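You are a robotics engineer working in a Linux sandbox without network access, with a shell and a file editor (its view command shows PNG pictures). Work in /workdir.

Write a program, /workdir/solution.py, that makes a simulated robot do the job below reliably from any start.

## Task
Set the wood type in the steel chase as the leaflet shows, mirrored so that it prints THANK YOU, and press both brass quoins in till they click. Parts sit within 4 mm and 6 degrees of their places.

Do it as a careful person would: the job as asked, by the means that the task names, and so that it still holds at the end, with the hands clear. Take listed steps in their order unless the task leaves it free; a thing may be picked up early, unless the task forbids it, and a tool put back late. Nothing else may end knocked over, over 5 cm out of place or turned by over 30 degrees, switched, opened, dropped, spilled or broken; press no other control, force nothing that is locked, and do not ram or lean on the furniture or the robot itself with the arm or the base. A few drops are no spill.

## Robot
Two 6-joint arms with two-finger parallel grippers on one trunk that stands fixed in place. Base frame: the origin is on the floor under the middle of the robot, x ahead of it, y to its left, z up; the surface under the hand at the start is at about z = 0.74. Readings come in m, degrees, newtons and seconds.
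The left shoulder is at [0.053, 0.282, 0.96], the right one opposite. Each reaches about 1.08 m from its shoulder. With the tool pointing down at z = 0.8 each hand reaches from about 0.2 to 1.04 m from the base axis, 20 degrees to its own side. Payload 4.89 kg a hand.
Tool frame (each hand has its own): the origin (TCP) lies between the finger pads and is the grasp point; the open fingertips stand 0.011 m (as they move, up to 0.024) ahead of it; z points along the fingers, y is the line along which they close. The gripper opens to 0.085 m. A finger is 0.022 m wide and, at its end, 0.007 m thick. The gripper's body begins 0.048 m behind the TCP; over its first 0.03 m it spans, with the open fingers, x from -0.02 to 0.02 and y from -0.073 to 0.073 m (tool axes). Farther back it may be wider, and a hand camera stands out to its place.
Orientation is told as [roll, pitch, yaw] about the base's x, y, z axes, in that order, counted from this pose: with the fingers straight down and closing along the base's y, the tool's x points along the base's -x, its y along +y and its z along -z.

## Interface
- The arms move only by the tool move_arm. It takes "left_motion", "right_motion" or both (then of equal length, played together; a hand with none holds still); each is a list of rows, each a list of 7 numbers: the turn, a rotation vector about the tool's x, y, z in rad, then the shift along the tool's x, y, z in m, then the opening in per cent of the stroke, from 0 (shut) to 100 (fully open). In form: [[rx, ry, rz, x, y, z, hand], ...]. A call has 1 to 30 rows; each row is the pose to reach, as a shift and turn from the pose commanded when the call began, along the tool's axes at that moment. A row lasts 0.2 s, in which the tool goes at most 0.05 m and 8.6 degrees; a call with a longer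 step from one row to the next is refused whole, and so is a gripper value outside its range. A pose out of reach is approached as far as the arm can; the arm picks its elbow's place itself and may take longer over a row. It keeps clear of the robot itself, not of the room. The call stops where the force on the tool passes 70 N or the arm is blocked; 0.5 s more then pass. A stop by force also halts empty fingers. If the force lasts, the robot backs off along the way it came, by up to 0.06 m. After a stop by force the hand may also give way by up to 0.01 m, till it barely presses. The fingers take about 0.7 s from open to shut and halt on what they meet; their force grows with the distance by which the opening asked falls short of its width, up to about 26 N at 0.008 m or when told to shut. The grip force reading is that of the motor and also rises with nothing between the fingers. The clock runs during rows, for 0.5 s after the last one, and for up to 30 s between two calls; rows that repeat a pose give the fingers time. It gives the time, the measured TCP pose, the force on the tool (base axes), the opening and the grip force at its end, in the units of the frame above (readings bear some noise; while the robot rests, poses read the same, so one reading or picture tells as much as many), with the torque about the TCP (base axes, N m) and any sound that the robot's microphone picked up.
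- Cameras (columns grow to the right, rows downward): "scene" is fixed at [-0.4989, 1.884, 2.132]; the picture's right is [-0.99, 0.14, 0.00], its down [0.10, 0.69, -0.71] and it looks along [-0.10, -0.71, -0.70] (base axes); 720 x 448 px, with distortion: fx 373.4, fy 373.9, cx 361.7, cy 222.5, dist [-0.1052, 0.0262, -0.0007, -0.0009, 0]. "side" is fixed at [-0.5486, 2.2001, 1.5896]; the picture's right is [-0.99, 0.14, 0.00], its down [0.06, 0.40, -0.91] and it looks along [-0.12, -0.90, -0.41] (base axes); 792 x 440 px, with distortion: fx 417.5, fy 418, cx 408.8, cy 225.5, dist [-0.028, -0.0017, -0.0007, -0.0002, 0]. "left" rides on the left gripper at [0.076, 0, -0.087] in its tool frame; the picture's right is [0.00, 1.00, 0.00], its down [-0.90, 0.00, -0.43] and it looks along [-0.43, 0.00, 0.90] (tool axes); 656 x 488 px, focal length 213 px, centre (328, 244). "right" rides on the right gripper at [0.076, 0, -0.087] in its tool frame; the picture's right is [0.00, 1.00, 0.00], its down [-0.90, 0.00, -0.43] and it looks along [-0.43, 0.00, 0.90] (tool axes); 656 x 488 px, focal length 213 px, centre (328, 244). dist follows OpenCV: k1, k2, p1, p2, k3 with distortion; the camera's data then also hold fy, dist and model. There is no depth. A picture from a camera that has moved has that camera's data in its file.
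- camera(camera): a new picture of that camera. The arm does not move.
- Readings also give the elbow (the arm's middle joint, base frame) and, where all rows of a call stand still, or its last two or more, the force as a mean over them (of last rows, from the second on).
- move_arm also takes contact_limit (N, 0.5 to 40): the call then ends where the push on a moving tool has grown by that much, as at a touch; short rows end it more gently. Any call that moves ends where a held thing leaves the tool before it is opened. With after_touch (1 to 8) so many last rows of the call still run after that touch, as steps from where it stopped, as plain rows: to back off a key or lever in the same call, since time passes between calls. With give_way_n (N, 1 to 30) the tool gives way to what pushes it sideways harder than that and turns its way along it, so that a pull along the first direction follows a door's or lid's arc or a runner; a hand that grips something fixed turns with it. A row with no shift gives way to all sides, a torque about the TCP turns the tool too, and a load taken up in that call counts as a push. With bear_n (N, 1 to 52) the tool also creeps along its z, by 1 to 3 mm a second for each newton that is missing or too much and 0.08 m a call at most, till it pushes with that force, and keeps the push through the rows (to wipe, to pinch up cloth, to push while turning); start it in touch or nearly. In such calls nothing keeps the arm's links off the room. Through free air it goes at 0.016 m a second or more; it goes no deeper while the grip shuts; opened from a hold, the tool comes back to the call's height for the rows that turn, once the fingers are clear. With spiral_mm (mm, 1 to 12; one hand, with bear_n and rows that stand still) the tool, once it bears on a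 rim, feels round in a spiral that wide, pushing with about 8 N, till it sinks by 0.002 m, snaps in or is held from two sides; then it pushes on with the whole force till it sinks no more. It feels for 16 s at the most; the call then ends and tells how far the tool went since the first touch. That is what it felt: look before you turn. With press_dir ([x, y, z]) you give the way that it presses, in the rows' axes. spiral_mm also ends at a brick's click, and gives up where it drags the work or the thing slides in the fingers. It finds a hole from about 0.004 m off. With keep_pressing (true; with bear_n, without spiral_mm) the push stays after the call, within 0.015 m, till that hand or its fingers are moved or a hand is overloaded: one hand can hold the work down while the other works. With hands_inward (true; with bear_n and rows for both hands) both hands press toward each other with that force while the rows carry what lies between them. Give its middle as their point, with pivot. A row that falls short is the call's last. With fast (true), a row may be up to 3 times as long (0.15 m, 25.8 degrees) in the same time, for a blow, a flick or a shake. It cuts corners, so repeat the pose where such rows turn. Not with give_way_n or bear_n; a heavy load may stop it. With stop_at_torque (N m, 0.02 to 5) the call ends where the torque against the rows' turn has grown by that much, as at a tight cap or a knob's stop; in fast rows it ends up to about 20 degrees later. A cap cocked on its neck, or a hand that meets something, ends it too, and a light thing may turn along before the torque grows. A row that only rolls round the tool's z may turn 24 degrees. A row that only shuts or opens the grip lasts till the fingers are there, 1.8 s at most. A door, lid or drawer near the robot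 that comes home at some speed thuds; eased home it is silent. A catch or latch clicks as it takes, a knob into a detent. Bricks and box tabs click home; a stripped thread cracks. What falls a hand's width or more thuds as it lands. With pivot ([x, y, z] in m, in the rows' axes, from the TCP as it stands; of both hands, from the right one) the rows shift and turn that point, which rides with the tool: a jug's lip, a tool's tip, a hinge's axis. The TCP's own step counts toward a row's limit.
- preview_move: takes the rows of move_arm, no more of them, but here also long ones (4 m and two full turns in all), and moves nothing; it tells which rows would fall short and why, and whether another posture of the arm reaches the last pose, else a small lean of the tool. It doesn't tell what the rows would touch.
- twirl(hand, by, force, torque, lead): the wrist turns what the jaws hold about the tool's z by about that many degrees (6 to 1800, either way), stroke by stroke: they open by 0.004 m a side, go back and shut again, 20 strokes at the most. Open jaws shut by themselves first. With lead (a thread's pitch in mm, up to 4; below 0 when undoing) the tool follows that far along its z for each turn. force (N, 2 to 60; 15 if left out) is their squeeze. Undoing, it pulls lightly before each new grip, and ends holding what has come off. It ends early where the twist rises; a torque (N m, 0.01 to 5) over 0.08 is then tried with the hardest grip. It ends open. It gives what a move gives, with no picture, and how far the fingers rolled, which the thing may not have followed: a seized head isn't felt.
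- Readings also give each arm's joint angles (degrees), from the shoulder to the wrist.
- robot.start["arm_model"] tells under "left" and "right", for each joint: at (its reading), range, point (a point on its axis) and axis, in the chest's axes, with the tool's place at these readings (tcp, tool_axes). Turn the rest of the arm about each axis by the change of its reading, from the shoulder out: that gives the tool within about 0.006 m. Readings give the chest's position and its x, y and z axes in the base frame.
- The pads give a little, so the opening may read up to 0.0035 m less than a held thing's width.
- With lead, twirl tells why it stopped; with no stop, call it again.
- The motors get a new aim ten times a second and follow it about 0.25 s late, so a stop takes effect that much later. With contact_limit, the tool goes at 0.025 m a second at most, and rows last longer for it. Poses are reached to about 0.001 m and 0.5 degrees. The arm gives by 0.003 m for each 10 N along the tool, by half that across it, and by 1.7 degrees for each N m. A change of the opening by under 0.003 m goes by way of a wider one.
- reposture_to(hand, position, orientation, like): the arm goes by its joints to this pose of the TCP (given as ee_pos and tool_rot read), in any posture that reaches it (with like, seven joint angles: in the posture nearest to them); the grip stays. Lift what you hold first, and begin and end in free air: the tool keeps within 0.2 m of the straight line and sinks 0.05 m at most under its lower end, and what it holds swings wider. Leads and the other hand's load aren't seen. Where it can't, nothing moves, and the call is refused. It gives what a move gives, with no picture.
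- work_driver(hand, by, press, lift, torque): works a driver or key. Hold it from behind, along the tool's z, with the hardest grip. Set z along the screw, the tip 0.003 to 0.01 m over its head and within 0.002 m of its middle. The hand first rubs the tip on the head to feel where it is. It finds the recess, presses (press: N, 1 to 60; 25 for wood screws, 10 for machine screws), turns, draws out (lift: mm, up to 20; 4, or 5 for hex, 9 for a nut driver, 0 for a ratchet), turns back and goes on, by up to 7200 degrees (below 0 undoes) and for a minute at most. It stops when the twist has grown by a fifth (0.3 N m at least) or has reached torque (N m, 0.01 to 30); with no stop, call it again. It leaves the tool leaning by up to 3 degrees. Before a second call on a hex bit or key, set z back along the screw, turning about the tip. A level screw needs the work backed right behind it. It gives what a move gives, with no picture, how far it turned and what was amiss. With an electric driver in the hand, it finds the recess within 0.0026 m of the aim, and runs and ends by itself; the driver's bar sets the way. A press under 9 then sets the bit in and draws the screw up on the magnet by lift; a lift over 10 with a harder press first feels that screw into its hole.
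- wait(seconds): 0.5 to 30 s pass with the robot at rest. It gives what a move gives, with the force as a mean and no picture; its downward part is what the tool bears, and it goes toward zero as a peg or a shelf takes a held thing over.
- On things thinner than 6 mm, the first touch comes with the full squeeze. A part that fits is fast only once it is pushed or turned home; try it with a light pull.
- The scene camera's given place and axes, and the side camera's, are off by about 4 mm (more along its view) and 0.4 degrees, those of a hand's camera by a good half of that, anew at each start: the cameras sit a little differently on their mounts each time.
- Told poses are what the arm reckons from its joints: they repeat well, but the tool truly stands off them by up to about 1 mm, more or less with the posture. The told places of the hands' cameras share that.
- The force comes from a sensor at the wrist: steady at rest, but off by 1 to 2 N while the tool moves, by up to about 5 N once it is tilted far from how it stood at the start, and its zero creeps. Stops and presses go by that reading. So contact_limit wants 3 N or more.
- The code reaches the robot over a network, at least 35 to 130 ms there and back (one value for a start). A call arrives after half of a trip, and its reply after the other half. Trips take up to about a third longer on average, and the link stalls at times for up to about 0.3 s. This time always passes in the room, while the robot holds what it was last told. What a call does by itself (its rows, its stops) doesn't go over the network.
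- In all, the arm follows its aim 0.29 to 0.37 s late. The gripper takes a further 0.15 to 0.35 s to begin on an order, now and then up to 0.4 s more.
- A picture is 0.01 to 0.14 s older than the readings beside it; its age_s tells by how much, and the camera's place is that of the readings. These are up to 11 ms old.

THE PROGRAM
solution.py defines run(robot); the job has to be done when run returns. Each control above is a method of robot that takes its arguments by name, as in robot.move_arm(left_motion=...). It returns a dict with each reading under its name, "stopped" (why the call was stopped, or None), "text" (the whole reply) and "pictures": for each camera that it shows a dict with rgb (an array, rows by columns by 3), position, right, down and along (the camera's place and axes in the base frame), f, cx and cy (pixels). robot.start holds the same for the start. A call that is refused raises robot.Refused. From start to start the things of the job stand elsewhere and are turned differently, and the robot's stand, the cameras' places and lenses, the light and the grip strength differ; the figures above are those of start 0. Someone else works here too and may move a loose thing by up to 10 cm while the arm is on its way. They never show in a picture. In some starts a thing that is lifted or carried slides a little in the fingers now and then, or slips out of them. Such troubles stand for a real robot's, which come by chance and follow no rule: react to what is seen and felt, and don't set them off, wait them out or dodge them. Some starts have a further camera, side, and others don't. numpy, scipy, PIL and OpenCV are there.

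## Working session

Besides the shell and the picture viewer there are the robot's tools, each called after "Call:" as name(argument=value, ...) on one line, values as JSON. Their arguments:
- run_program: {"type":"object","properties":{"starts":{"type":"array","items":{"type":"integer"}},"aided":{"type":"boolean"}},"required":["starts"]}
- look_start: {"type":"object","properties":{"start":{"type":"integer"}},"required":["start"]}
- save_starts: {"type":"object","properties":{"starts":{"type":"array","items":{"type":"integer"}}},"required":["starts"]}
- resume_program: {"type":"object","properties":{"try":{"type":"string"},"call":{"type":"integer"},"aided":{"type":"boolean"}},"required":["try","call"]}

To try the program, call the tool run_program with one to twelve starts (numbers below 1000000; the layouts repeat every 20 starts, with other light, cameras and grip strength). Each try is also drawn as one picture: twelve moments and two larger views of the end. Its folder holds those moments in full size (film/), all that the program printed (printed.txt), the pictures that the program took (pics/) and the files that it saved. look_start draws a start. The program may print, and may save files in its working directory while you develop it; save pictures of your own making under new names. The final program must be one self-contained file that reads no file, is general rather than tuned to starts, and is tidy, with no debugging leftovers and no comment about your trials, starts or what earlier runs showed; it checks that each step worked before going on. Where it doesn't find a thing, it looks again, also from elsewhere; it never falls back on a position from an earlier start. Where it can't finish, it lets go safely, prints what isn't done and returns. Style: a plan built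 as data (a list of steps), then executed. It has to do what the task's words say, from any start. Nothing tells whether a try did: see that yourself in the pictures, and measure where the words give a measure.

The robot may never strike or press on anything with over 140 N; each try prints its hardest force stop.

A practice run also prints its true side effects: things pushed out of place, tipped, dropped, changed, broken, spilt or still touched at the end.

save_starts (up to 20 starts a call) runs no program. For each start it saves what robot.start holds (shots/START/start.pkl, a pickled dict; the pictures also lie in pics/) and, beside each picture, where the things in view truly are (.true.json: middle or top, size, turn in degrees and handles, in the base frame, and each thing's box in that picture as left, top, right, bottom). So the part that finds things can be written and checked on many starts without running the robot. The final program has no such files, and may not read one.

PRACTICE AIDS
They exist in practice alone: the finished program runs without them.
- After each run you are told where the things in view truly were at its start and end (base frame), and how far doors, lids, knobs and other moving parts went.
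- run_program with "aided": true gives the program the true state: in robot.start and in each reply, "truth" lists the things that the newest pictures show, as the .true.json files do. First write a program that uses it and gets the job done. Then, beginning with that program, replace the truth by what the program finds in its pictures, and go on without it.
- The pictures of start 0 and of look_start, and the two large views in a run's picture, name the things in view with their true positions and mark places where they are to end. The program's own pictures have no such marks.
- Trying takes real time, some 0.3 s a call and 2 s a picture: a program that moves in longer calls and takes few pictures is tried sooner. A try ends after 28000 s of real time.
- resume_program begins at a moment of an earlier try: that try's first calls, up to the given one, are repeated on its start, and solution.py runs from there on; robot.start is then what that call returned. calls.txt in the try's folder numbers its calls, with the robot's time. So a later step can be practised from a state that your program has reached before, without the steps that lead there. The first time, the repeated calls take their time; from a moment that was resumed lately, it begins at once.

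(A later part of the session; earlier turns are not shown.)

View /workdir/dev/m8.png

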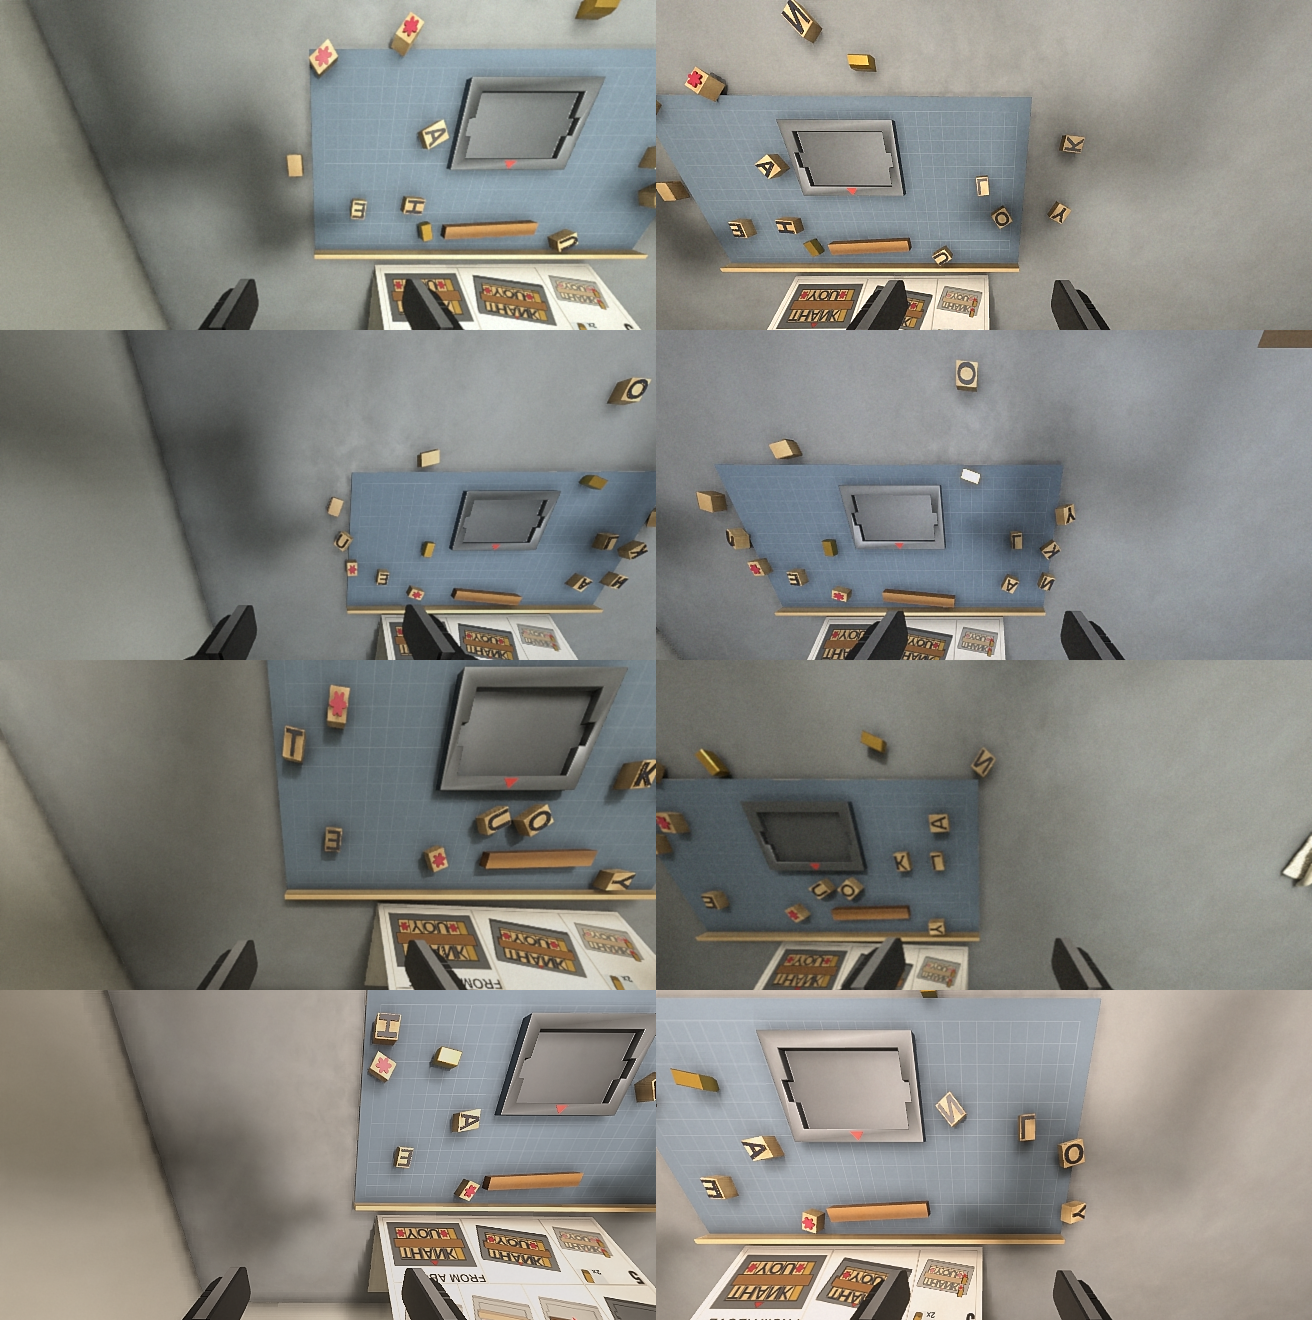

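View /workdir/runs/002_start8/pics/000_right.png

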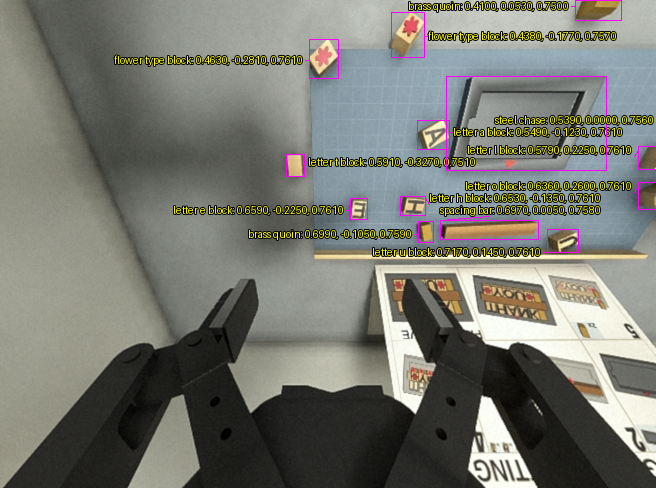

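```bash
cd /workdir; cat > dev/lib0.py <<'E'
import numpy as np, cv2, pickle, time
from scipy.spatial.transform import Rotation as Rot
R0=np.diag([-1.,1.,-1.])
def rpy(r,p,y): return Rot.from_euler('xyz',[r,p,y],degrees=True).as_matrix()@R0
class Arm:
    def __init__(s,robot,side):
        s.robot=robot; s.side=side; s.read(robot.start); s.p=s.mp.copy(); s.R=s.mR.copy(); s.g=100*min(1,s.last[side+'_gripper_width']/0.085)
    def read(s,r):
        s.last=r; s.mp=np.array(r[s.side+'_ee_pos']); s.mR=rpy(*r[s.side+'_tool_rot'])
    def go(s,p=None,R=None,g=None,step=0.045,hold=0,**kw):
        p=s.p if p is None else np.array(p,float); R=s.R if R is None else R; g=s.g if g is None else g
        rv=Rot.from_matrix(s.R.T@R).as_rotvec(); d=s.R.T@(p-s.p)
        n=int(max(1,np.ceil(np.linalg.norm(d)/step),np.ceil(np.degrees(np.linalg.norm(rv))/8)))
        rows=[[*(rv*k/n),*(d*k/n),g] for k in range(1,n+1)]
        rows+= [rows[-1]]*hold
        r=s.robot.move_arm(**{s.side+'_motion':[[float(x) for x in w] for w in rows]},**kw)
        s.read(r); s.g=g
        if r['stopped']: s.p=s.mp.copy(); s.R=s.mR.copy(); print('stopped',r['stopped'])
        else: s.p=p; s.R=R
        return r
    def pic(s):
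        return s.robot.camera(camera=s.side)['pictures'][s.side]
E
cat dev/lib0.py > solution.py; cat >> solution.py <<'E'
def run(robot):
    L=Arm(robot,'left'); R=Arm(robot,'right')
    r=L.go([0.55,0.35,1.0]); print(r['text'], r['pictures'].keys())
    cy=-0.099
    R.go([0.65,-0.2,1.0])
    for dy in (-0.12,0,0.12):
        for x,z in ((0.80,0.93),(0.85,1.0)):
            r=R.go([x-0.02,cy+dy,z],rpy(0,-35,0)); print(R.mp, r['right_tool_rot'])
            R.pic()
    R.go([0.6,-0.05,0.95],rpy(0,0,0))
    R.go([0.56,-0.05,0.84],rpy(0,0,0)); R.pic()
    R.go([0.6,-0.05,0.84],rpy(0,25,0)); R.pic()
    R.go([0.58,-0.05,0.80],rpy(0,0,0)); R.pic()
    R.go([0.539,-0.05,0.82],rpy(0,0,90)); R.pic()
    R.go([0.539,-0.05,0.82],rpy(0,0,-90)); r=robot.camera(camera='right'); print(r['text'])
E
```

```text
(no output)
```

Call:
run_program(starts=[0], aided=true)

```text
start 0: the program ran to its end; ended at 27 s after 25 calls; force stops 0; side effects: none; picture: runs/003_start0/film.png
truly, at the start (base frame, m): spacing bar middle [0.704, -0.001, 0.758], turned 103.0 degrees; letter t block middle [0.62, -0.225, 0.761], turned -5.0 degrees; letter h block middle [0.434, -0.056, 0.752], turned 8.0 degrees; letter a block middle [0.526, 0.249, 0.761], turned 50.0 degrees; letter n block middle [0.574, -0.183, 0.761], turned -50.0 degrees; letter k block middle [0.41, -0.151, 0.752], turned -115.0 degrees; flower type block middle [0.341, 0.019, 0.752], turned 91.0 degrees; letter y block middle [0.635, 0.068, 0.761], turned 116.0 degrees; letter o block middle [0.673, 0.247, 0.761], turned 122.0 degrees; letter u block middle [0.719, 0.118, 0.761], turned 124.0 degrees; brass quoin middle [0.54, 0.084, 0.759], turned 92.0 degrees; brass quoin middle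 [0.565, -0.334, 0.759], turned 76.0 degrees; letter l block middle [0.579, 0.175, 0.761], turned -85.0 degrees; letter e block middle [0.659, -0.275, 0.761], turned 86.0 degrees; greeting leaflet middle [0.879, -0.099, 0.873], turned -88.0 degrees; greeting work board middle [0.599, -0.05, 0.755], turned -90.0 degrees
truly, at the end (base frame, m): spacing bar middle [0.704, -0.001, 0.758], turned 103.0 degrees; letter t block middle [0.62, -0.225, 0.761], turned -5.0 degrees; letter h block middle [0.434, -0.056, 0.752], turned 8.0 degrees; letter a block middle [0.526, 0.249, 0.761], turned 50.0 degrees; letter n block middle [0.574, -0.183, 0.761], turned -50.0 degrees; letter k block middle [0.41, -0.151, 0.752], turned -115.0 degrees; flower type block middle [0.341, 0.019, 0.752], turned 91.0 degrees; letter y block middle [0.635, 0.068, 0.761], turned 116.0 degrees; letter o block middle [0.673, 0.247, 0.761], turned 122.0 degrees; letter u block middle [0.719, 0.118, 0.761], turned 124.0 degrees; brass quoin middle [0.54, 0.084, 0.759], turned 92.0 degrees; brass quoin middle [0.565, -0.334, 0.759], turned 76.0 degrees; steel chase middle [0.539, -0.05, 0.756], turned -90.0 degrees; greeting work board middle [0.599, -0.05, 0.755], turned -90.0 degrees; letter l block middle [0.579, 0.175, 0.761], turned -85.0 degrees; letter e block middle [0.659, -0.275, 0.761], turned 86.0 degrees
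t: 1.3
left_ee_pos: [0.5501, 0.3501, 1.0005]
left_tool_rot: [-0.2, -0.1, 0.1]
left_contact_force: [0.0, -1.1, -0.8]
left_ft_torque: [0.17, 0.0, 0.01]
left_gripper_width: 0.0853
left_grasp_force: 0.1
left_joint angles: [-7.7, 1.5, 0.0, 109.8, 111.4, 89.8, -7.6]
left_elbow: [0.072, 0.415, 1.385]
right_ee_pos: [0.6889, -0.3622, 1.0468]
right_tool_rot: [-0.1, -0.2, 0.0]
right_contact_force: [0.0, 0.1, -0.3]
right_ft_torque: [-0.01, -0.01, 0.0]
right_gripper_width: 0.0853
right_grasp_force: 0.1
right_joint angles: [-7.0, 18.0, 0.0, 83.1, 101.3, 90.1, -7.0]
right_elbow: [0.1918, -0.429, 1.3641]
left joints allow a turn about the tool's z of: [160.0, -180.0]
chest position: [0.0001, 0.0, 0.9599]
chest axes: [[1.0, 0.0001, 0.0], [-0.0001, 1.0, 0.0], [0.0, 0.0, 1.0]] dict_keys([])
[ 0.7795 -0.2193  0.9296] [0.2, -34.7, -0.1]
[ 0.8295 -0.219   1.0005] [0.1, -34.8, 0.0]
[ 0.7792 -0.0996  0.9296] [0.0, -35.0, 0.0]
[ 0.8295 -0.0993  1.0007] [0.0, -34.8, 0.0]
[0.7801 0.0205 0.9304] [0.0, -35.0, 0.0]
[0.8302 0.0203 1.0001] [0.0, -34.8, 0.0]
taken
```

```bash
cd /workdir; ls -R runs/003_start0; cat runs/003_start0/calls.txt | cut -c1-200; cd runs/003_start0/pics; cat $(ls *.json | tail -1)
```

```text
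runs/003_start0:
calls.txt
film
film.png
pics
printed.txt
solution.py

runs/003_start0/film:
00_0s.png
01_0s.png
02_6s.png
03_6s.png
04_12s.png
05_12s.png
06_17s.png
07_17s.png
08_27s.png
09_27s.png
10_27s.png
11_27s.png

runs/003_start0/pics:
000_left.json
000_left.png
000_right.json
000_right.png
000_scene.json
000_scene.png
000_side.json
000_side.png
004_right.json
004_right.png
007_right.json
007_right.png
009_right.json
009_right.png
011_right.json
011_right.png
013_right.json
013_right.png
016_right.json
016_right.png
019_right.json
019_right.png
022_right.json
022_right.png
024_right.json
024_right.png
026_right.json
026_right.png
029_right.json
029_right.png
1 1.3 s move_arm
2 2.9 s move_arm
3 4.8 s move_arm
4 4.9 s camera
5 6.1 s move_arm
6 6.2 s camera
7 7.7 s move_arm
8 7.8 s camera
9 8.9 s move_arm
10 9.1 s camera
11 10.6 s move_arm
12 10.7 s camera
13 11.8 s move_arm
14 11.9 s camera
15 13.8 s move_arm
16 15.1 s move_arm
17 15.2 s camera
18 16.9 s move_arm
19 17.0 s camera
20 18.5 s move_arm
21 18.6 s camera
22 21.8 s move_arm
23 21.9 s camera
24 27.2 s move_arm
25 27.3 s camera
{"position": [0.5395, 0.0257, 0.9067], "right": [1.0, 0.0004, 0.001], "down": [-0.0, -0.9022, 0.4312], "along": [0.0011, -0.4312, -0.9023], "f": 212.9, "cx": 328.0, "cy": 244.0, "age_s": 0.041}
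```

```bash
cd /workdir; cat > dev/mont.py <<'E'
import sys,cv2,numpy as np
out=sys.argv[1]; cols=int(sys.argv[2]); sc=float(sys.argv[3]); fs=sys.argv[4:]
ims=[cv2.resize(cv2.imread(f),None,fx=sc,fy=sc,interpolation=cv2.INTER_AREA if sc<1 else cv2.INTER_CUBIC) for f in fs]
h=max(i.shape[0] for i in ims); w=max(i.shape[1] for i in ims)
M=np.zeros((h*((len(ims)+cols-1)//cols),w*cols,3),np.uint8)
for k,i in enumerate(ims):
    cv2.putText(i,fs[k].split('/')[-1],(3,14),0,0.5,(0,255,255),1)
    M[k//cols*h:k//cols*h+i.shape[0],k%cols*w:k%cols*w+i.shape[1]]=i
cv2.imwrite(out,M)
E
python3 - <<'E'
import cv2,json,numpy as np,glob
D='/workdir/runs/003_start0/pics/'
# rectify the leaflet
yaw=np.radians(2)
c=np.array([0.879,-0.099,0.873]); u=np.array([np.sin(yaw),-np.cos(yaw),0]); f=np.array([np.cos(yaw),np.sin(yaw),0])
import math
for nm in ['004','007','009','011','013','016']:
    im=cv2.imread(D+nm+'_right.png')
    cv2.imwrite(f'/workdir/dev/l{nm}.png',cv2.resize(im[::-1,::-1],None,fx=2,fy=2,interpolation=cv2.INTER_CUBIC))
E
python3 dev/mont.py dev/a.png 2 1 runs/003_start0/pics/0{19,22,24,26}_right.png
```

```text
(no output)
```

View /workdir/dev/l011.png

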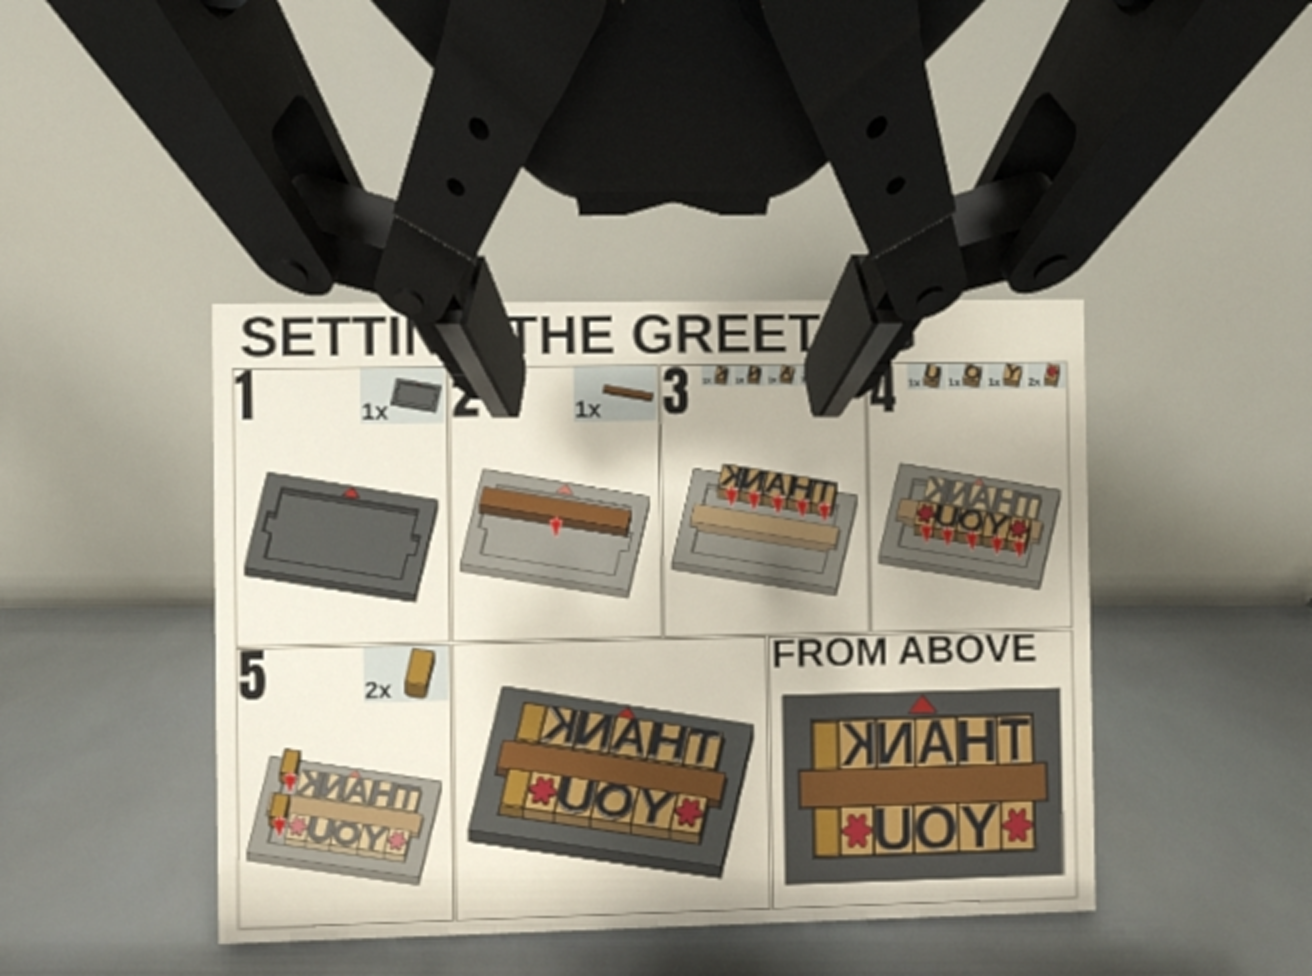

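View /workdir/dev/a.png

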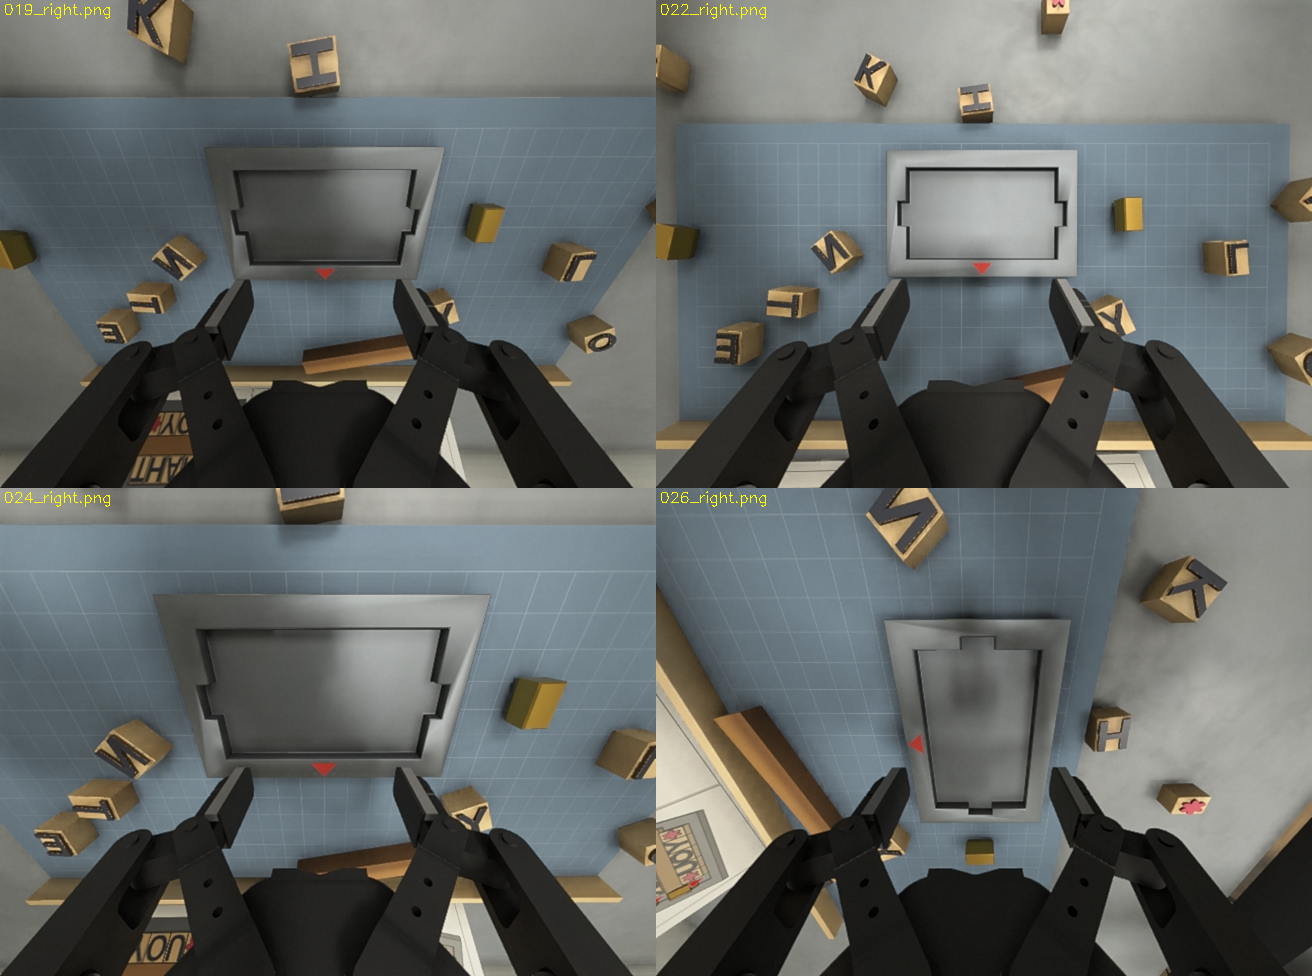

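```bash
cd /workdir; cat > dev/vis.py <<'E'
import cv2,json,numpy as np
def load(path):
    c=json.load(open(path.replace('.png','.json')))
    for k in ('position','right','down','along'): c[k]=np.array(c[k])
    c['rgb']=cv2.imread(path)[:,:,::-1].copy(); return c
def proj(c,P):
    d=np.asarray(P,float)-c['position']; z=d@c['along']
    return np.stack([c['cx']+c['f']*(d@c['right'])/z,c['cy']+c['f']*(d@c['down'])/z],-1)
def rect(c,o,u,v,w,h,res):
    """plane picture: centre o, right u, down v"""
    xs=(np.arange(w)-(w-1)/2)*res; ys=(np.arange(h)-(h-1)/2)*res
    P=np.array(o)+xs[None,:,None]*np.array(u)+ys[:,None,None]*np.array(v)
    q=proj(c,P).astype(np.float32)
    return cv2.remap(c['rgb'],q[...,0],q[...,1],cv2.INTER_CUBIC)
def top(c,o,w,h,res): return rect(c,o,[0,-1,0],[-1,0,0],w,h,res)
def save(n,im): cv2.imwrite('/workdir/dev/'+n,np.ascontiguousarray(im[:,:,::-1]) if im.ndim==3 else im)
def grid(im,res,step=0.01):
    im=im.copy(); h,w=im.shape[:2]
    for k in range(-30,31):
        x=int(round((w-1)/2+k*step/res)); y=int(round((h-1)/2+k*step/res))
        if 0<=x<w: im[:12,x]=(255,255,0); im[h//2-5:h//2+5,x]=(255,255,0)
        if 0<=y<h: im[y,:12]=(255,255,0); im[y,w//2-5:w//2+5]=(255,255,0)
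    return im
E
python3 - <<'E'
import sys; sys.path.insert(0,'/workdir/dev')
from vis import *
D='/workdir/runs/003_start0/pics/'
a=grid(top(load(D+'024_right.png'),[0.539,-0.05,0.764],1000,650,0.0002),0.0002)
b=grid(top(load(D+'022_right.png'),[0.539,-0.05,0.764],1000,650,0.0002),0.0002)
save('a.png',np.vstack([a,b]))
im=cv2.imread(D+'004_right.png')[::-1,::-1]
cv2.imwrite('/workdir/dev/b.png',cv2.resize(im[230:488,130:500],None,fx=3.5,fy=3.5,interpolation=cv2.INTER_CUBIC))
E
```

```text
(no output)
```

View /workdir/dev/a.png

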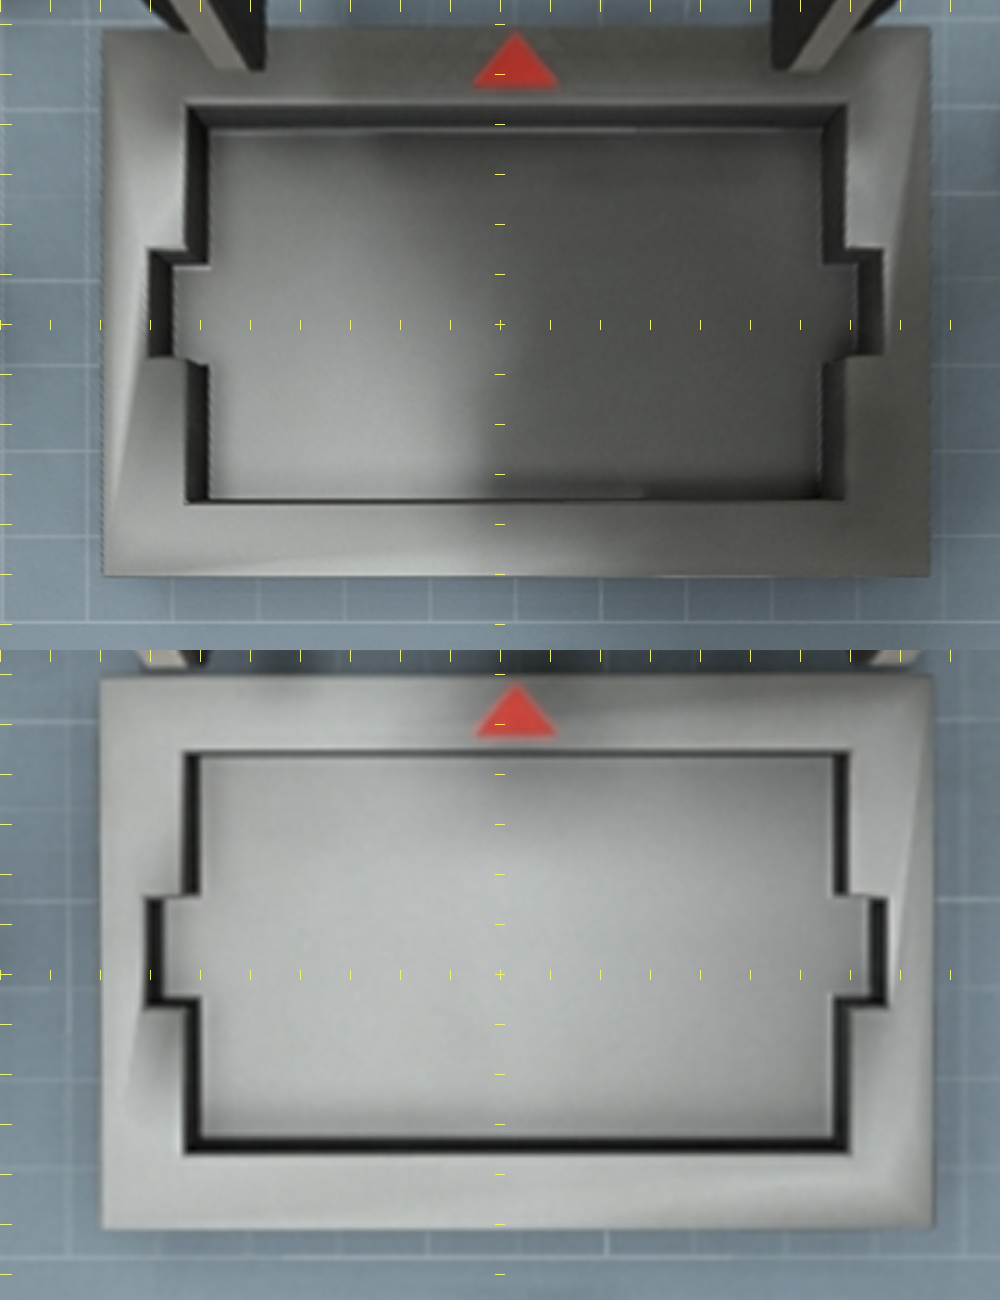

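View /workdir/dev/b.png

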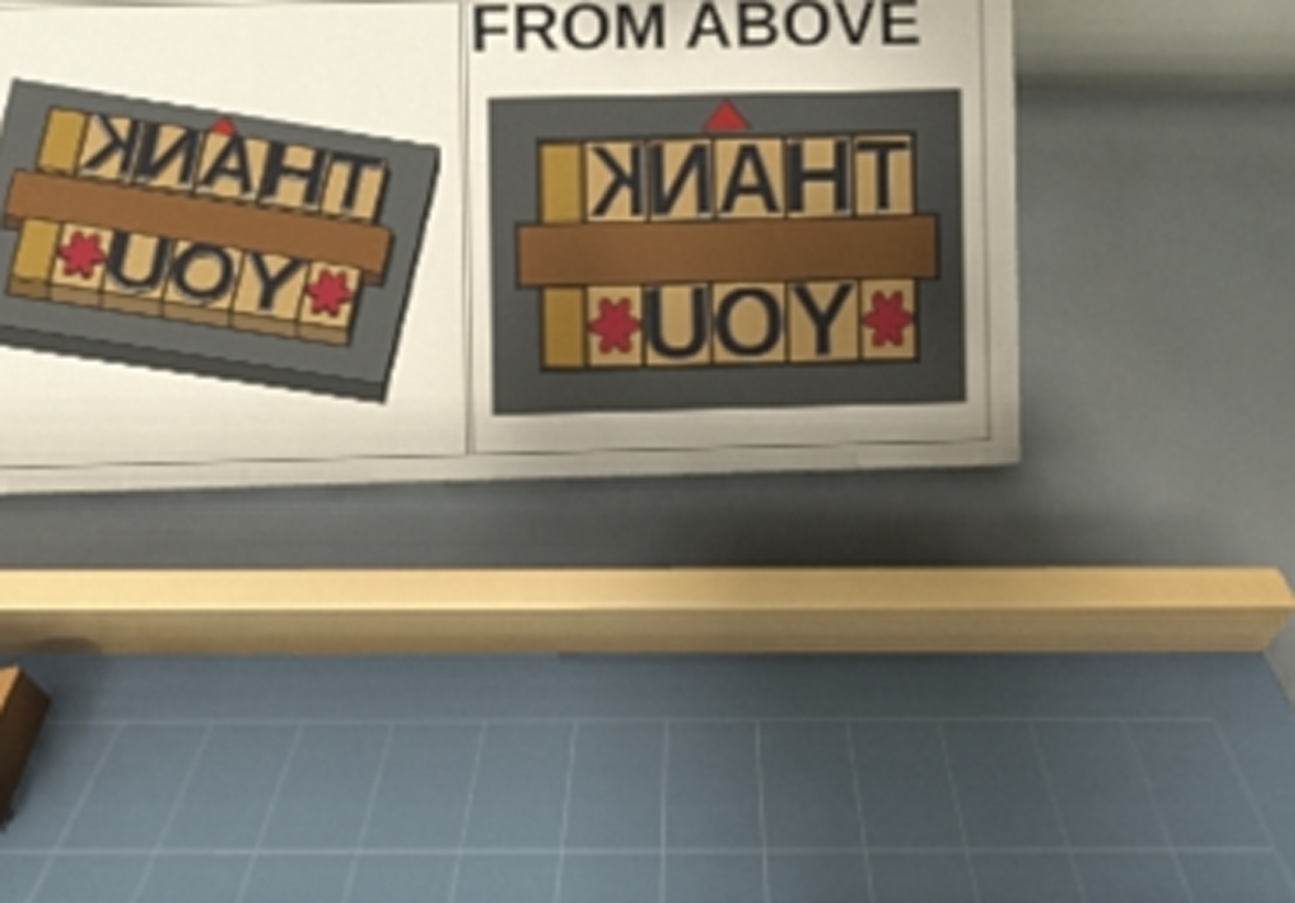

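```bash
cd /workdir; cat > dev/lib1.py <<'E'
import numpy as np, cv2, pickle, time
from scipy.spatial.transform import Rotation as Rot
R0=np.diag([-1.,1.,-1.])
CAM=np.array([0.076,0,-0.087])
def rpy(r,p,y): return Rot.from_euler('xyz',[r,p,y],degrees=True).as_matrix()@R0
class Arm:
    def __init__(s,robot,side):
        s.robot=robot; s.side=side; s.read(robot.start); s.g=100*min(1,s.last[side+'_gripper_width']/0.085)
    def read(s,r):
        s.last=r; s.p=np.array(r[s.side+'_ee_pos']); s.R=rpy(*r[s.side+'_tool_rot']); s.F=np.array(r[s.side+'_contact_force']); s.w=r[s.side+'_gripper_width']
    def go(s,p=None,R=None,g=None,step=0.045,hold=1,**kw):
        p=s.p if p is None else np.array(p,float); R=s.R if R is None else R; g=s.g if g is None else g
        rv=Rot.from_matrix(s.R.T@R).as_rotvec(); d=s.R.T@(p-s.p)
        n=int(max(1,np.ceil(np.linalg.norm(d)/step),np.ceil(np.degrees(np.linalg.norm(rv))/8)))
        rows=[[*(rv*k/n),*(d*k/n),g] for k in range(1,n+1)]
        rows+= [rows[-1]]*hold
        r=s.robot.move_arm(**{s.side+'_motion':[[float(x) for x in w] for w in rows]},**kw)
        s.read(r); s.g=g
        if r['stopped']: print('stopped',r['stopped'])
        return r
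    def rel(s,d,g=None,step=0.045,hold=1,**kw):
        return s.go(s.p+np.array(d),None,g,step,hold,**kw)
    def pic(s):
        return s.robot.camera(camera=s.side)['pictures'][s.side]
    def look(s,P,dist,yaw,pitch=0,row=150):
        R=rpy(0,pitch,yaw)
        a=np.radians(25.5)+np.arctan((row-244)/213)
        ray=R@np.array([-np.sin(a),0,np.cos(a)])
        s.go(np.array(P)-dist*ray-R@CAM,R)
        return s.pic()
E
cat dev/lib1.py > solution.py; cat >> solution.py <<'E'
def run(robot):
    L=Arm(robot,'left'); R=Arm(robot,'right')
    L.go([0.45,0.5,1.0],rpy(0,0,0))
    for h in (0,1,3):
        R.go([0.55+0.02*h,-0.1-0.05*h,0.95],rpy(0,0,30*h),hold=h); print(h,R.p,R.last['right_tool_rot'])
        for i in range(2):
            R.read(robot.wait(seconds=0.5)); print('  ',R.p,R.last['right_tool_rot'],R.F)
    C=[0.539,0,0.764]
    for A,sg in ((R,-1),(L,1)):
        for yaw,pitch,d in ((0,0,0.22),(0,25,0.2),(0,-20,0.2),(0,0,0.15),(90,0,0.2),(90,20,0.2),(0,0,0.3),(-90,0,0.2),(-90,20,0.2)):
            A.look(C,d,yaw,pitch); print(A.side,yaw,pitch,A.p,A.last[A.side+'_joint angles'])
        A.go([0.5,sg*0.2,1.0],rpy(0,0,0))
        if sg<0:
            for P in ([0.41,0.053,0.75],[0.699,-0.105,0.759],[0.591,-0.327,0.751],[0.438,-0.177,0.757]):
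                for yaw,pitch,d in ((0,0,0.15),(0,-35,0.10),(90,-35,0.10),(0,0,0.2),(-90,-35,0.10)):
                    A.look(P,d,yaw,pitch,row=190)
                A.go([0.5,sg*0.2,1.0],rpy(0,0,0))
        A.go([0.45,sg*0.5,1.0],rpy(0,0,0))
    R.go([0.55,-0.1,0.9],rpy(0,0,0))
    L.go([0.55,0.1,0.95],rpy(0,0,0)); L.go([0.55,0.1,0.95],rpy(0,-60,-90)); L.pic()
    R.go(g=35); L.pic()
E
```

```text
(no output)
```

```bash
cd /workdir; sed -i 's/-35,0.10)/-35,0.125)/g' solution.py
```

```text
(no output)
```

Call:
run_program(starts=[8])

```text
start 8: the program ran to its end; ended at 150 s after 100 calls; force stops 0; side effects: none; picture: runs/004_start8/film.png
truly, at the start (base frame, m): spacing bar middle [0.697, 0.005, 0.758], turned -87.0 degrees; letter t block middle [0.591, -0.327, 0.751], turned -35.0 degrees; letter h block middle [0.653, -0.135, 0.761], turned 176.0 degrees; letter a block middle [0.549, -0.123, 0.761], turned 30.0 degrees; letter n block middle [0.367, -0.015, 0.752], turned -49.0 degrees; letter k block middle [0.514, 0.371, 0.752], turned -6.0 degrees; flower type block middle [0.463, -0.281, 0.761], turned 37.0 degrees; letter y block middle [0.63, 0.368, 0.752], turned -118.0 degrees; letter o block middle [0.636, 0.26, 0.761], turned -56.0 degrees; letter u block middle [0.717, 0.145, 0.761], turned -148.0 degrees; flower type block middle [0.438, -0.177, 0.757], turned -123.0 degrees; brass quoin middle [0.41, 0.053, 0.75], turned -1.0 degrees; brass quoin middle [0.699, -0.105, 0.759], turned 108.0 degrees; letter e block middle [0.659, -0.225, 0.761], turned 86.0 degrees; letter l block middle [0.579, 0.225, 0.761], turned -85.0 degrees; steel chase middle [0.539, 0.0, 0.756], turned -90.0 degrees
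truly, at the end (base frame, m): spacing bar middle [0.697, 0.005, 0.758], turned -87.0 degrees; letter t block middle [0.591, -0.327, 0.751], turned -35.0 degrees; letter h block middle [0.653, -0.135, 0.761], turned 176.0 degrees; letter a block middle [0.549, -0.123, 0.761], turned 30.0 degrees; letter n block middle [0.367, -0.015, 0.752], turned -49.0 degrees; letter k block middle [0.514, 0.371, 0.752], turned -6.0 degrees; flower type block middle [0.463, -0.281, 0.761], turned 37.0 degrees; letter y block middle [0.63, 0.368, 0.752], turned -118.0 degrees; letter o block middle [0.636, 0.26, 0.761], turned -56.0 degrees; letter u block middle [0.717, 0.145, 0.761], turned -148.0 degrees; flower type block middle [0.438, -0.177, 0.757], turned -123.0 degrees; brass quoin middle [0.41, 0.053, 0.75], turned -1.0 degrees; brass quoin middle [0.699, -0.105, 0.759], turned 108.0 degrees; steel chase middle [0.539, 0.0, 0.756], turned -90.0 degrees; greeting work board middle [0.599, 0.0, 0.755], turned -90.0 degrees; letter e block middle [0.659, -0.225, 0.761], turned 86.0 degrees
0 [ 0.5497 -0.0996  0.9501] [-0.1, 0.0, 0.0]
   [ 0.5498 -0.0998  0.9501] [0.0, 0.0, 0.0] [-0.1  0.3  0.9]
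   [ 0.5498 -0.0998  0.9501] [0.0, 0.0, 0.0] [-0.2  0.   0.4]
1 [ 0.5704 -0.1501  0.9492] [0.0, 0.1, 30.1]
   [ 0.5701 -0.1501  0.9492] [0.0, 0.1, 30.0] [-0.2 -0.3  0.4]
   [ 0.5701 -0.1501  0.9492] [0.0, 0.1, 30.0] [-0.3 -0.2  0.5]
3 [ 0.6096 -0.2496  0.9502] [0.0, -0.1, 89.8]
   [ 0.6096 -0.2496  0.9502] [0.0, -0.1, 89.8] [-0.2  0.6  0.5]
   [ 0.6096 -0.2496  0.9502] [0.0, -0.1, 89.8] [0.  0.5 0.3]
right 0 0 [ 0.608  -0.0009  0.8971] [26.2, 32.3, 0.0, 85.0, 117.7, 90.1, 26.2]
right 0 25 [0.6504 0.     0.8363] [21.8, 52.3, 0.0, 56.2, 84.9, 81.2, 19.8]
right 0 -20 [5.662e-01 2.000e-04 8.948e-01] [31.8, 25.6, 0.0, 104.1, 147.1, 100.3, 30.0]
right 0 0 [6.099e-01 1.000e-04 8.262e-01] [26.2, 37.8, 0.0, 87.5, 124.9, 90.0, 26.1]
right 90 0 [0.5394 0.0702 0.8774] [34.4, 33.2, 0.0, 86.9, 120.2, 90.0, -55.5]
right 90 20 [0.5383 0.104  0.8459] [41.8, 46.0, 0.0, 67.9, 100.2, 104.8, -46.7]
right 0 0 [ 6.058e-01 -8.000e-04  9.767e-01] [26.2, 28.1, 0.0, 79.2, 107.4, 89.6, 26.6]
right -90 0 [ 0.5395 -0.07    0.8767] [23.2, 22.6, 0.0, 103.9, 126.6, 90.4, 113.2]
right -90 20 [ 0.5392 -0.1044  0.846 ] [11.3, 21.1, 0.0, 116.7, 141.7, 70.3, 101.8]
left 0 0 [ 6.083e-01 -1.000e-04  8.968e-01] [26.3, 32.6, 0.0, 84.6, 117.2, 90.0, 26.3]
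left 0 25 [ 6.503e-01 -1.000e-04  8.363e-01] [21.7, 52.3, 0.0, 56.2, 85.0, 81.0, 19.7]
left 0 -20 [5.664e-01 1.000e-04 8.939e-01] [31.8, 25.8, 0.0, 104.0, 146.9, 100.4, 30.3]
left 0 0 [6.104e-01 5.000e-04 8.274e-01] [26.1, 37.6, 0.0, 87.9, 125.6, 89.9, 26.3]
left 90 0 [0.539  0.0697 0.8766] [23.1, 22.6, 0.0, 104.0, 126.7, 89.9, 113.2]
left 90 20 [0.5394 0.1047 0.8462] [11.3, 21.0, 0.0, 116.7, 141.7, 70.4, 102.0]
left 0 0 [ 6.064e-01 -9.000e-04  9.768e-01] [26.5, 28.4, 0.0, 78.6, 106.9, 90.2, 26.4]
left -90 0 [ 0.5381 -0.0699  0.8774] [34.3, 33.1, 0.0, 87.1, 120.2, 89.8, -56.0]
left -90 20 [ 0.5388 -0.1043  0.8457] [41.9, 46.0, 0.0, 67.9, 100.4, 105.2, -46.4]
```

```bash
cd /workdir; ls runs/004_start8/pics/*.png | xargs -n1 basename | tr '\n' ' '; python3 - <<'E'
import cv2,glob,numpy as np
fs=sorted(glob.glob('/workdir/runs/004_start8/pics/*_right.png'))[10:30]
T=[cv2.resize(cv2.imread(f)[140:240,278:378],None,fx=2.6,fy=2.6,interpolation=cv2.INTER_CUBIC) for f in fs]
cv2.imwrite('/workdir/dev/a.png',np.vstack([np.hstack(T[i*5:i*5+5]) for i in range(4)]))
fs=sorted(glob.glob('/workdir/runs/004_start8/pics/*_left.png'))[-2:]
cv2.imwrite('/workdir/dev/b.png',np.hstack([cv2.imread(f)[::-1,::-1] for f in fs]))
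E
```

```text
000_left.png 000_right.png 000_scene.png 000_side.png 015_right.png 017_right.png 019_right.png 022_right.png 024_right.png 026_right.png 029_right.png 031_right.png 033_right.png 037_right.png 039_right.png 042_right.png 044_right.png 047_right.png 051_right.png 053_right.png 056_right.png 058_right.png 061_right.png 065_right.png 067_right.png 070_right.png 072_right.png 075_right.png 079_right.png 081_right.png 084_right.png 086_right.png 089_right.png 094_left.png 096_left.png 098_left.png 100_left.png 103_left.png 105_left.png 107_left.png 110_left.png 112_left.png 120_left.png 122_left.png 
```

View /workdir/dev/a.png

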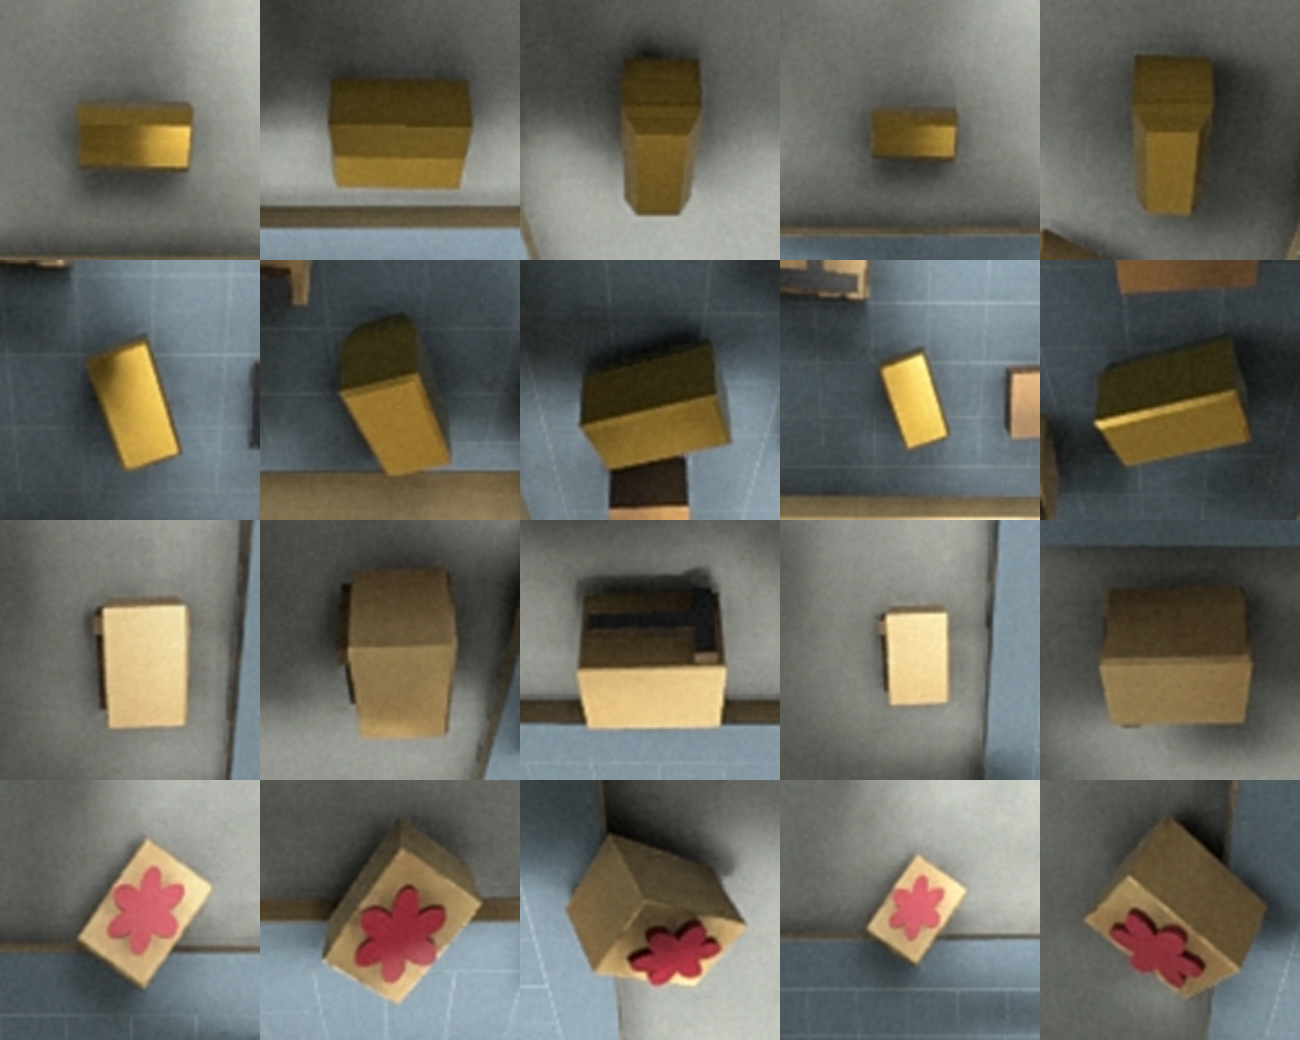

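View /workdir/dev/b.png

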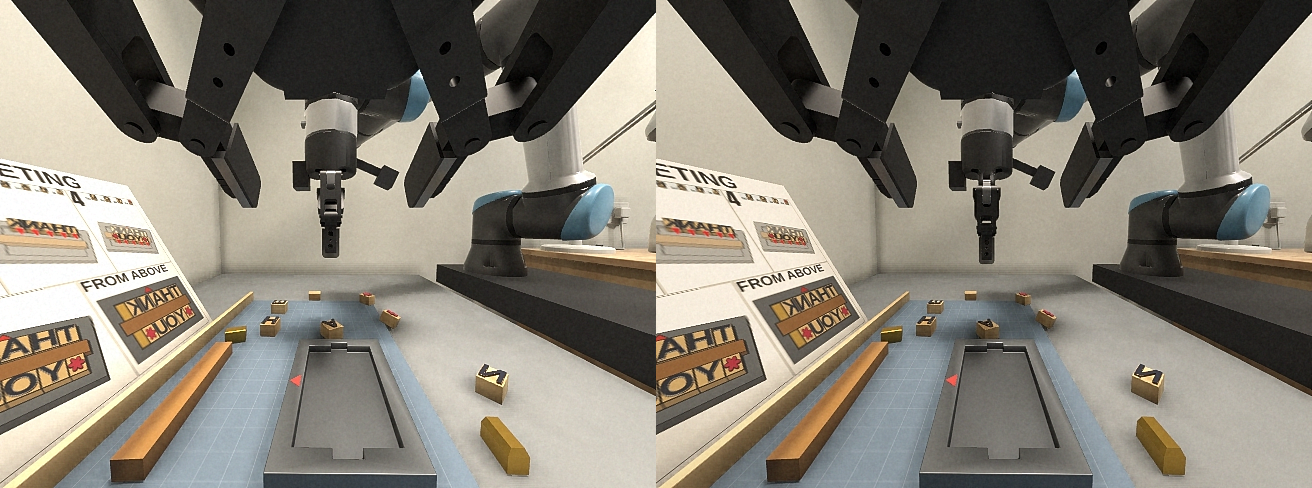

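```bash
cd /workdir; cat dev/lib1.py > solution.py; cat >> solution.py <<'E'
import json
def run(robot):
    L=Arm(robot,'left'); R=Arm(robot,'right')
    T={}
    def upd(r):
        for t in r.get('truth',[]): T[(t['name'],round(t['centre'][0],2),round(t['centre'][1],2))]=t
    print(type(robot.start['truth']))
    upd(robot.start)
    C=[0.539,-0.05,0.764]
    L.go([0.45,0.5,1.0],rpy(0,0,0))
    for A,sg in ((R,-1),(L,1)):
        for x,y in ((0.40,0.28),(0.55,0.28),(0.68,0.28),(0.68,0.1),(0.55,0.1),(0.40,0.1),(0.5,-0.1)):
            A.look([x,C[1]+sg*y,0.76],0.2,0)
        for yaw,pitch,d in ((0,25,0.2),(0,0,0.15),(90,0,0.2),(0,-20,0.2),(-90,0,0.2)):
            A.look(C,d,yaw,pitch)
        A.go([0.5,sg*0.2,1.0],rpy(0,0,0))
        upd(robot.camera(camera=A.side))
        for t in list(T.values()):
            if 'block' in t['name'] or 'quoin' in t['name']:
                if (t['centre'][1]-C[1])*sg>0:
                    A.look(t['centre'],0.142,0,0)
                    A.look(t['centre'],0.125,0,-35,row=190)
        A.go([0.45,sg*0.5,1.0],rpy(0,0,0))
    json.dump(list(T.values()),open('truth.json','w'))
    # touch tests
    R.go([0.539,-0.05,0.85],rpy(0,0,-90),g=35); R.pic()
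    for nm,p,g in (('floor',[0.539,-0.05],35),('floor',[0.539,-0.05],0),('floor',[0.539,-0.05],60),('rim',[0.539+0.05,-0.05],0)):
        R.go([*p,0.80],rpy(0,0,-90),g=g,hold=3)
        r=R.go([*p,0.765],step=0.002,contact_limit=4); print(nm,g,R.w,R.p,R.F)
        R.read(robot.wait(seconds=0.5)); print('   ',R.p,R.F)
        R.rel([0,0,0.02])
    R.go([0.539,-0.05,0.80],g=0); R.go([0.539,-0.05,0.781])
    r=R.rel([0,-0.075,0],step=0.005,contact_limit=15); print(r['text'])
    R.rel([0,0.01,0.05]); print([t for t in robot.camera(camera='right')['truth'] if 'chase' in t['name']])
E
```

```text
(no output)
```

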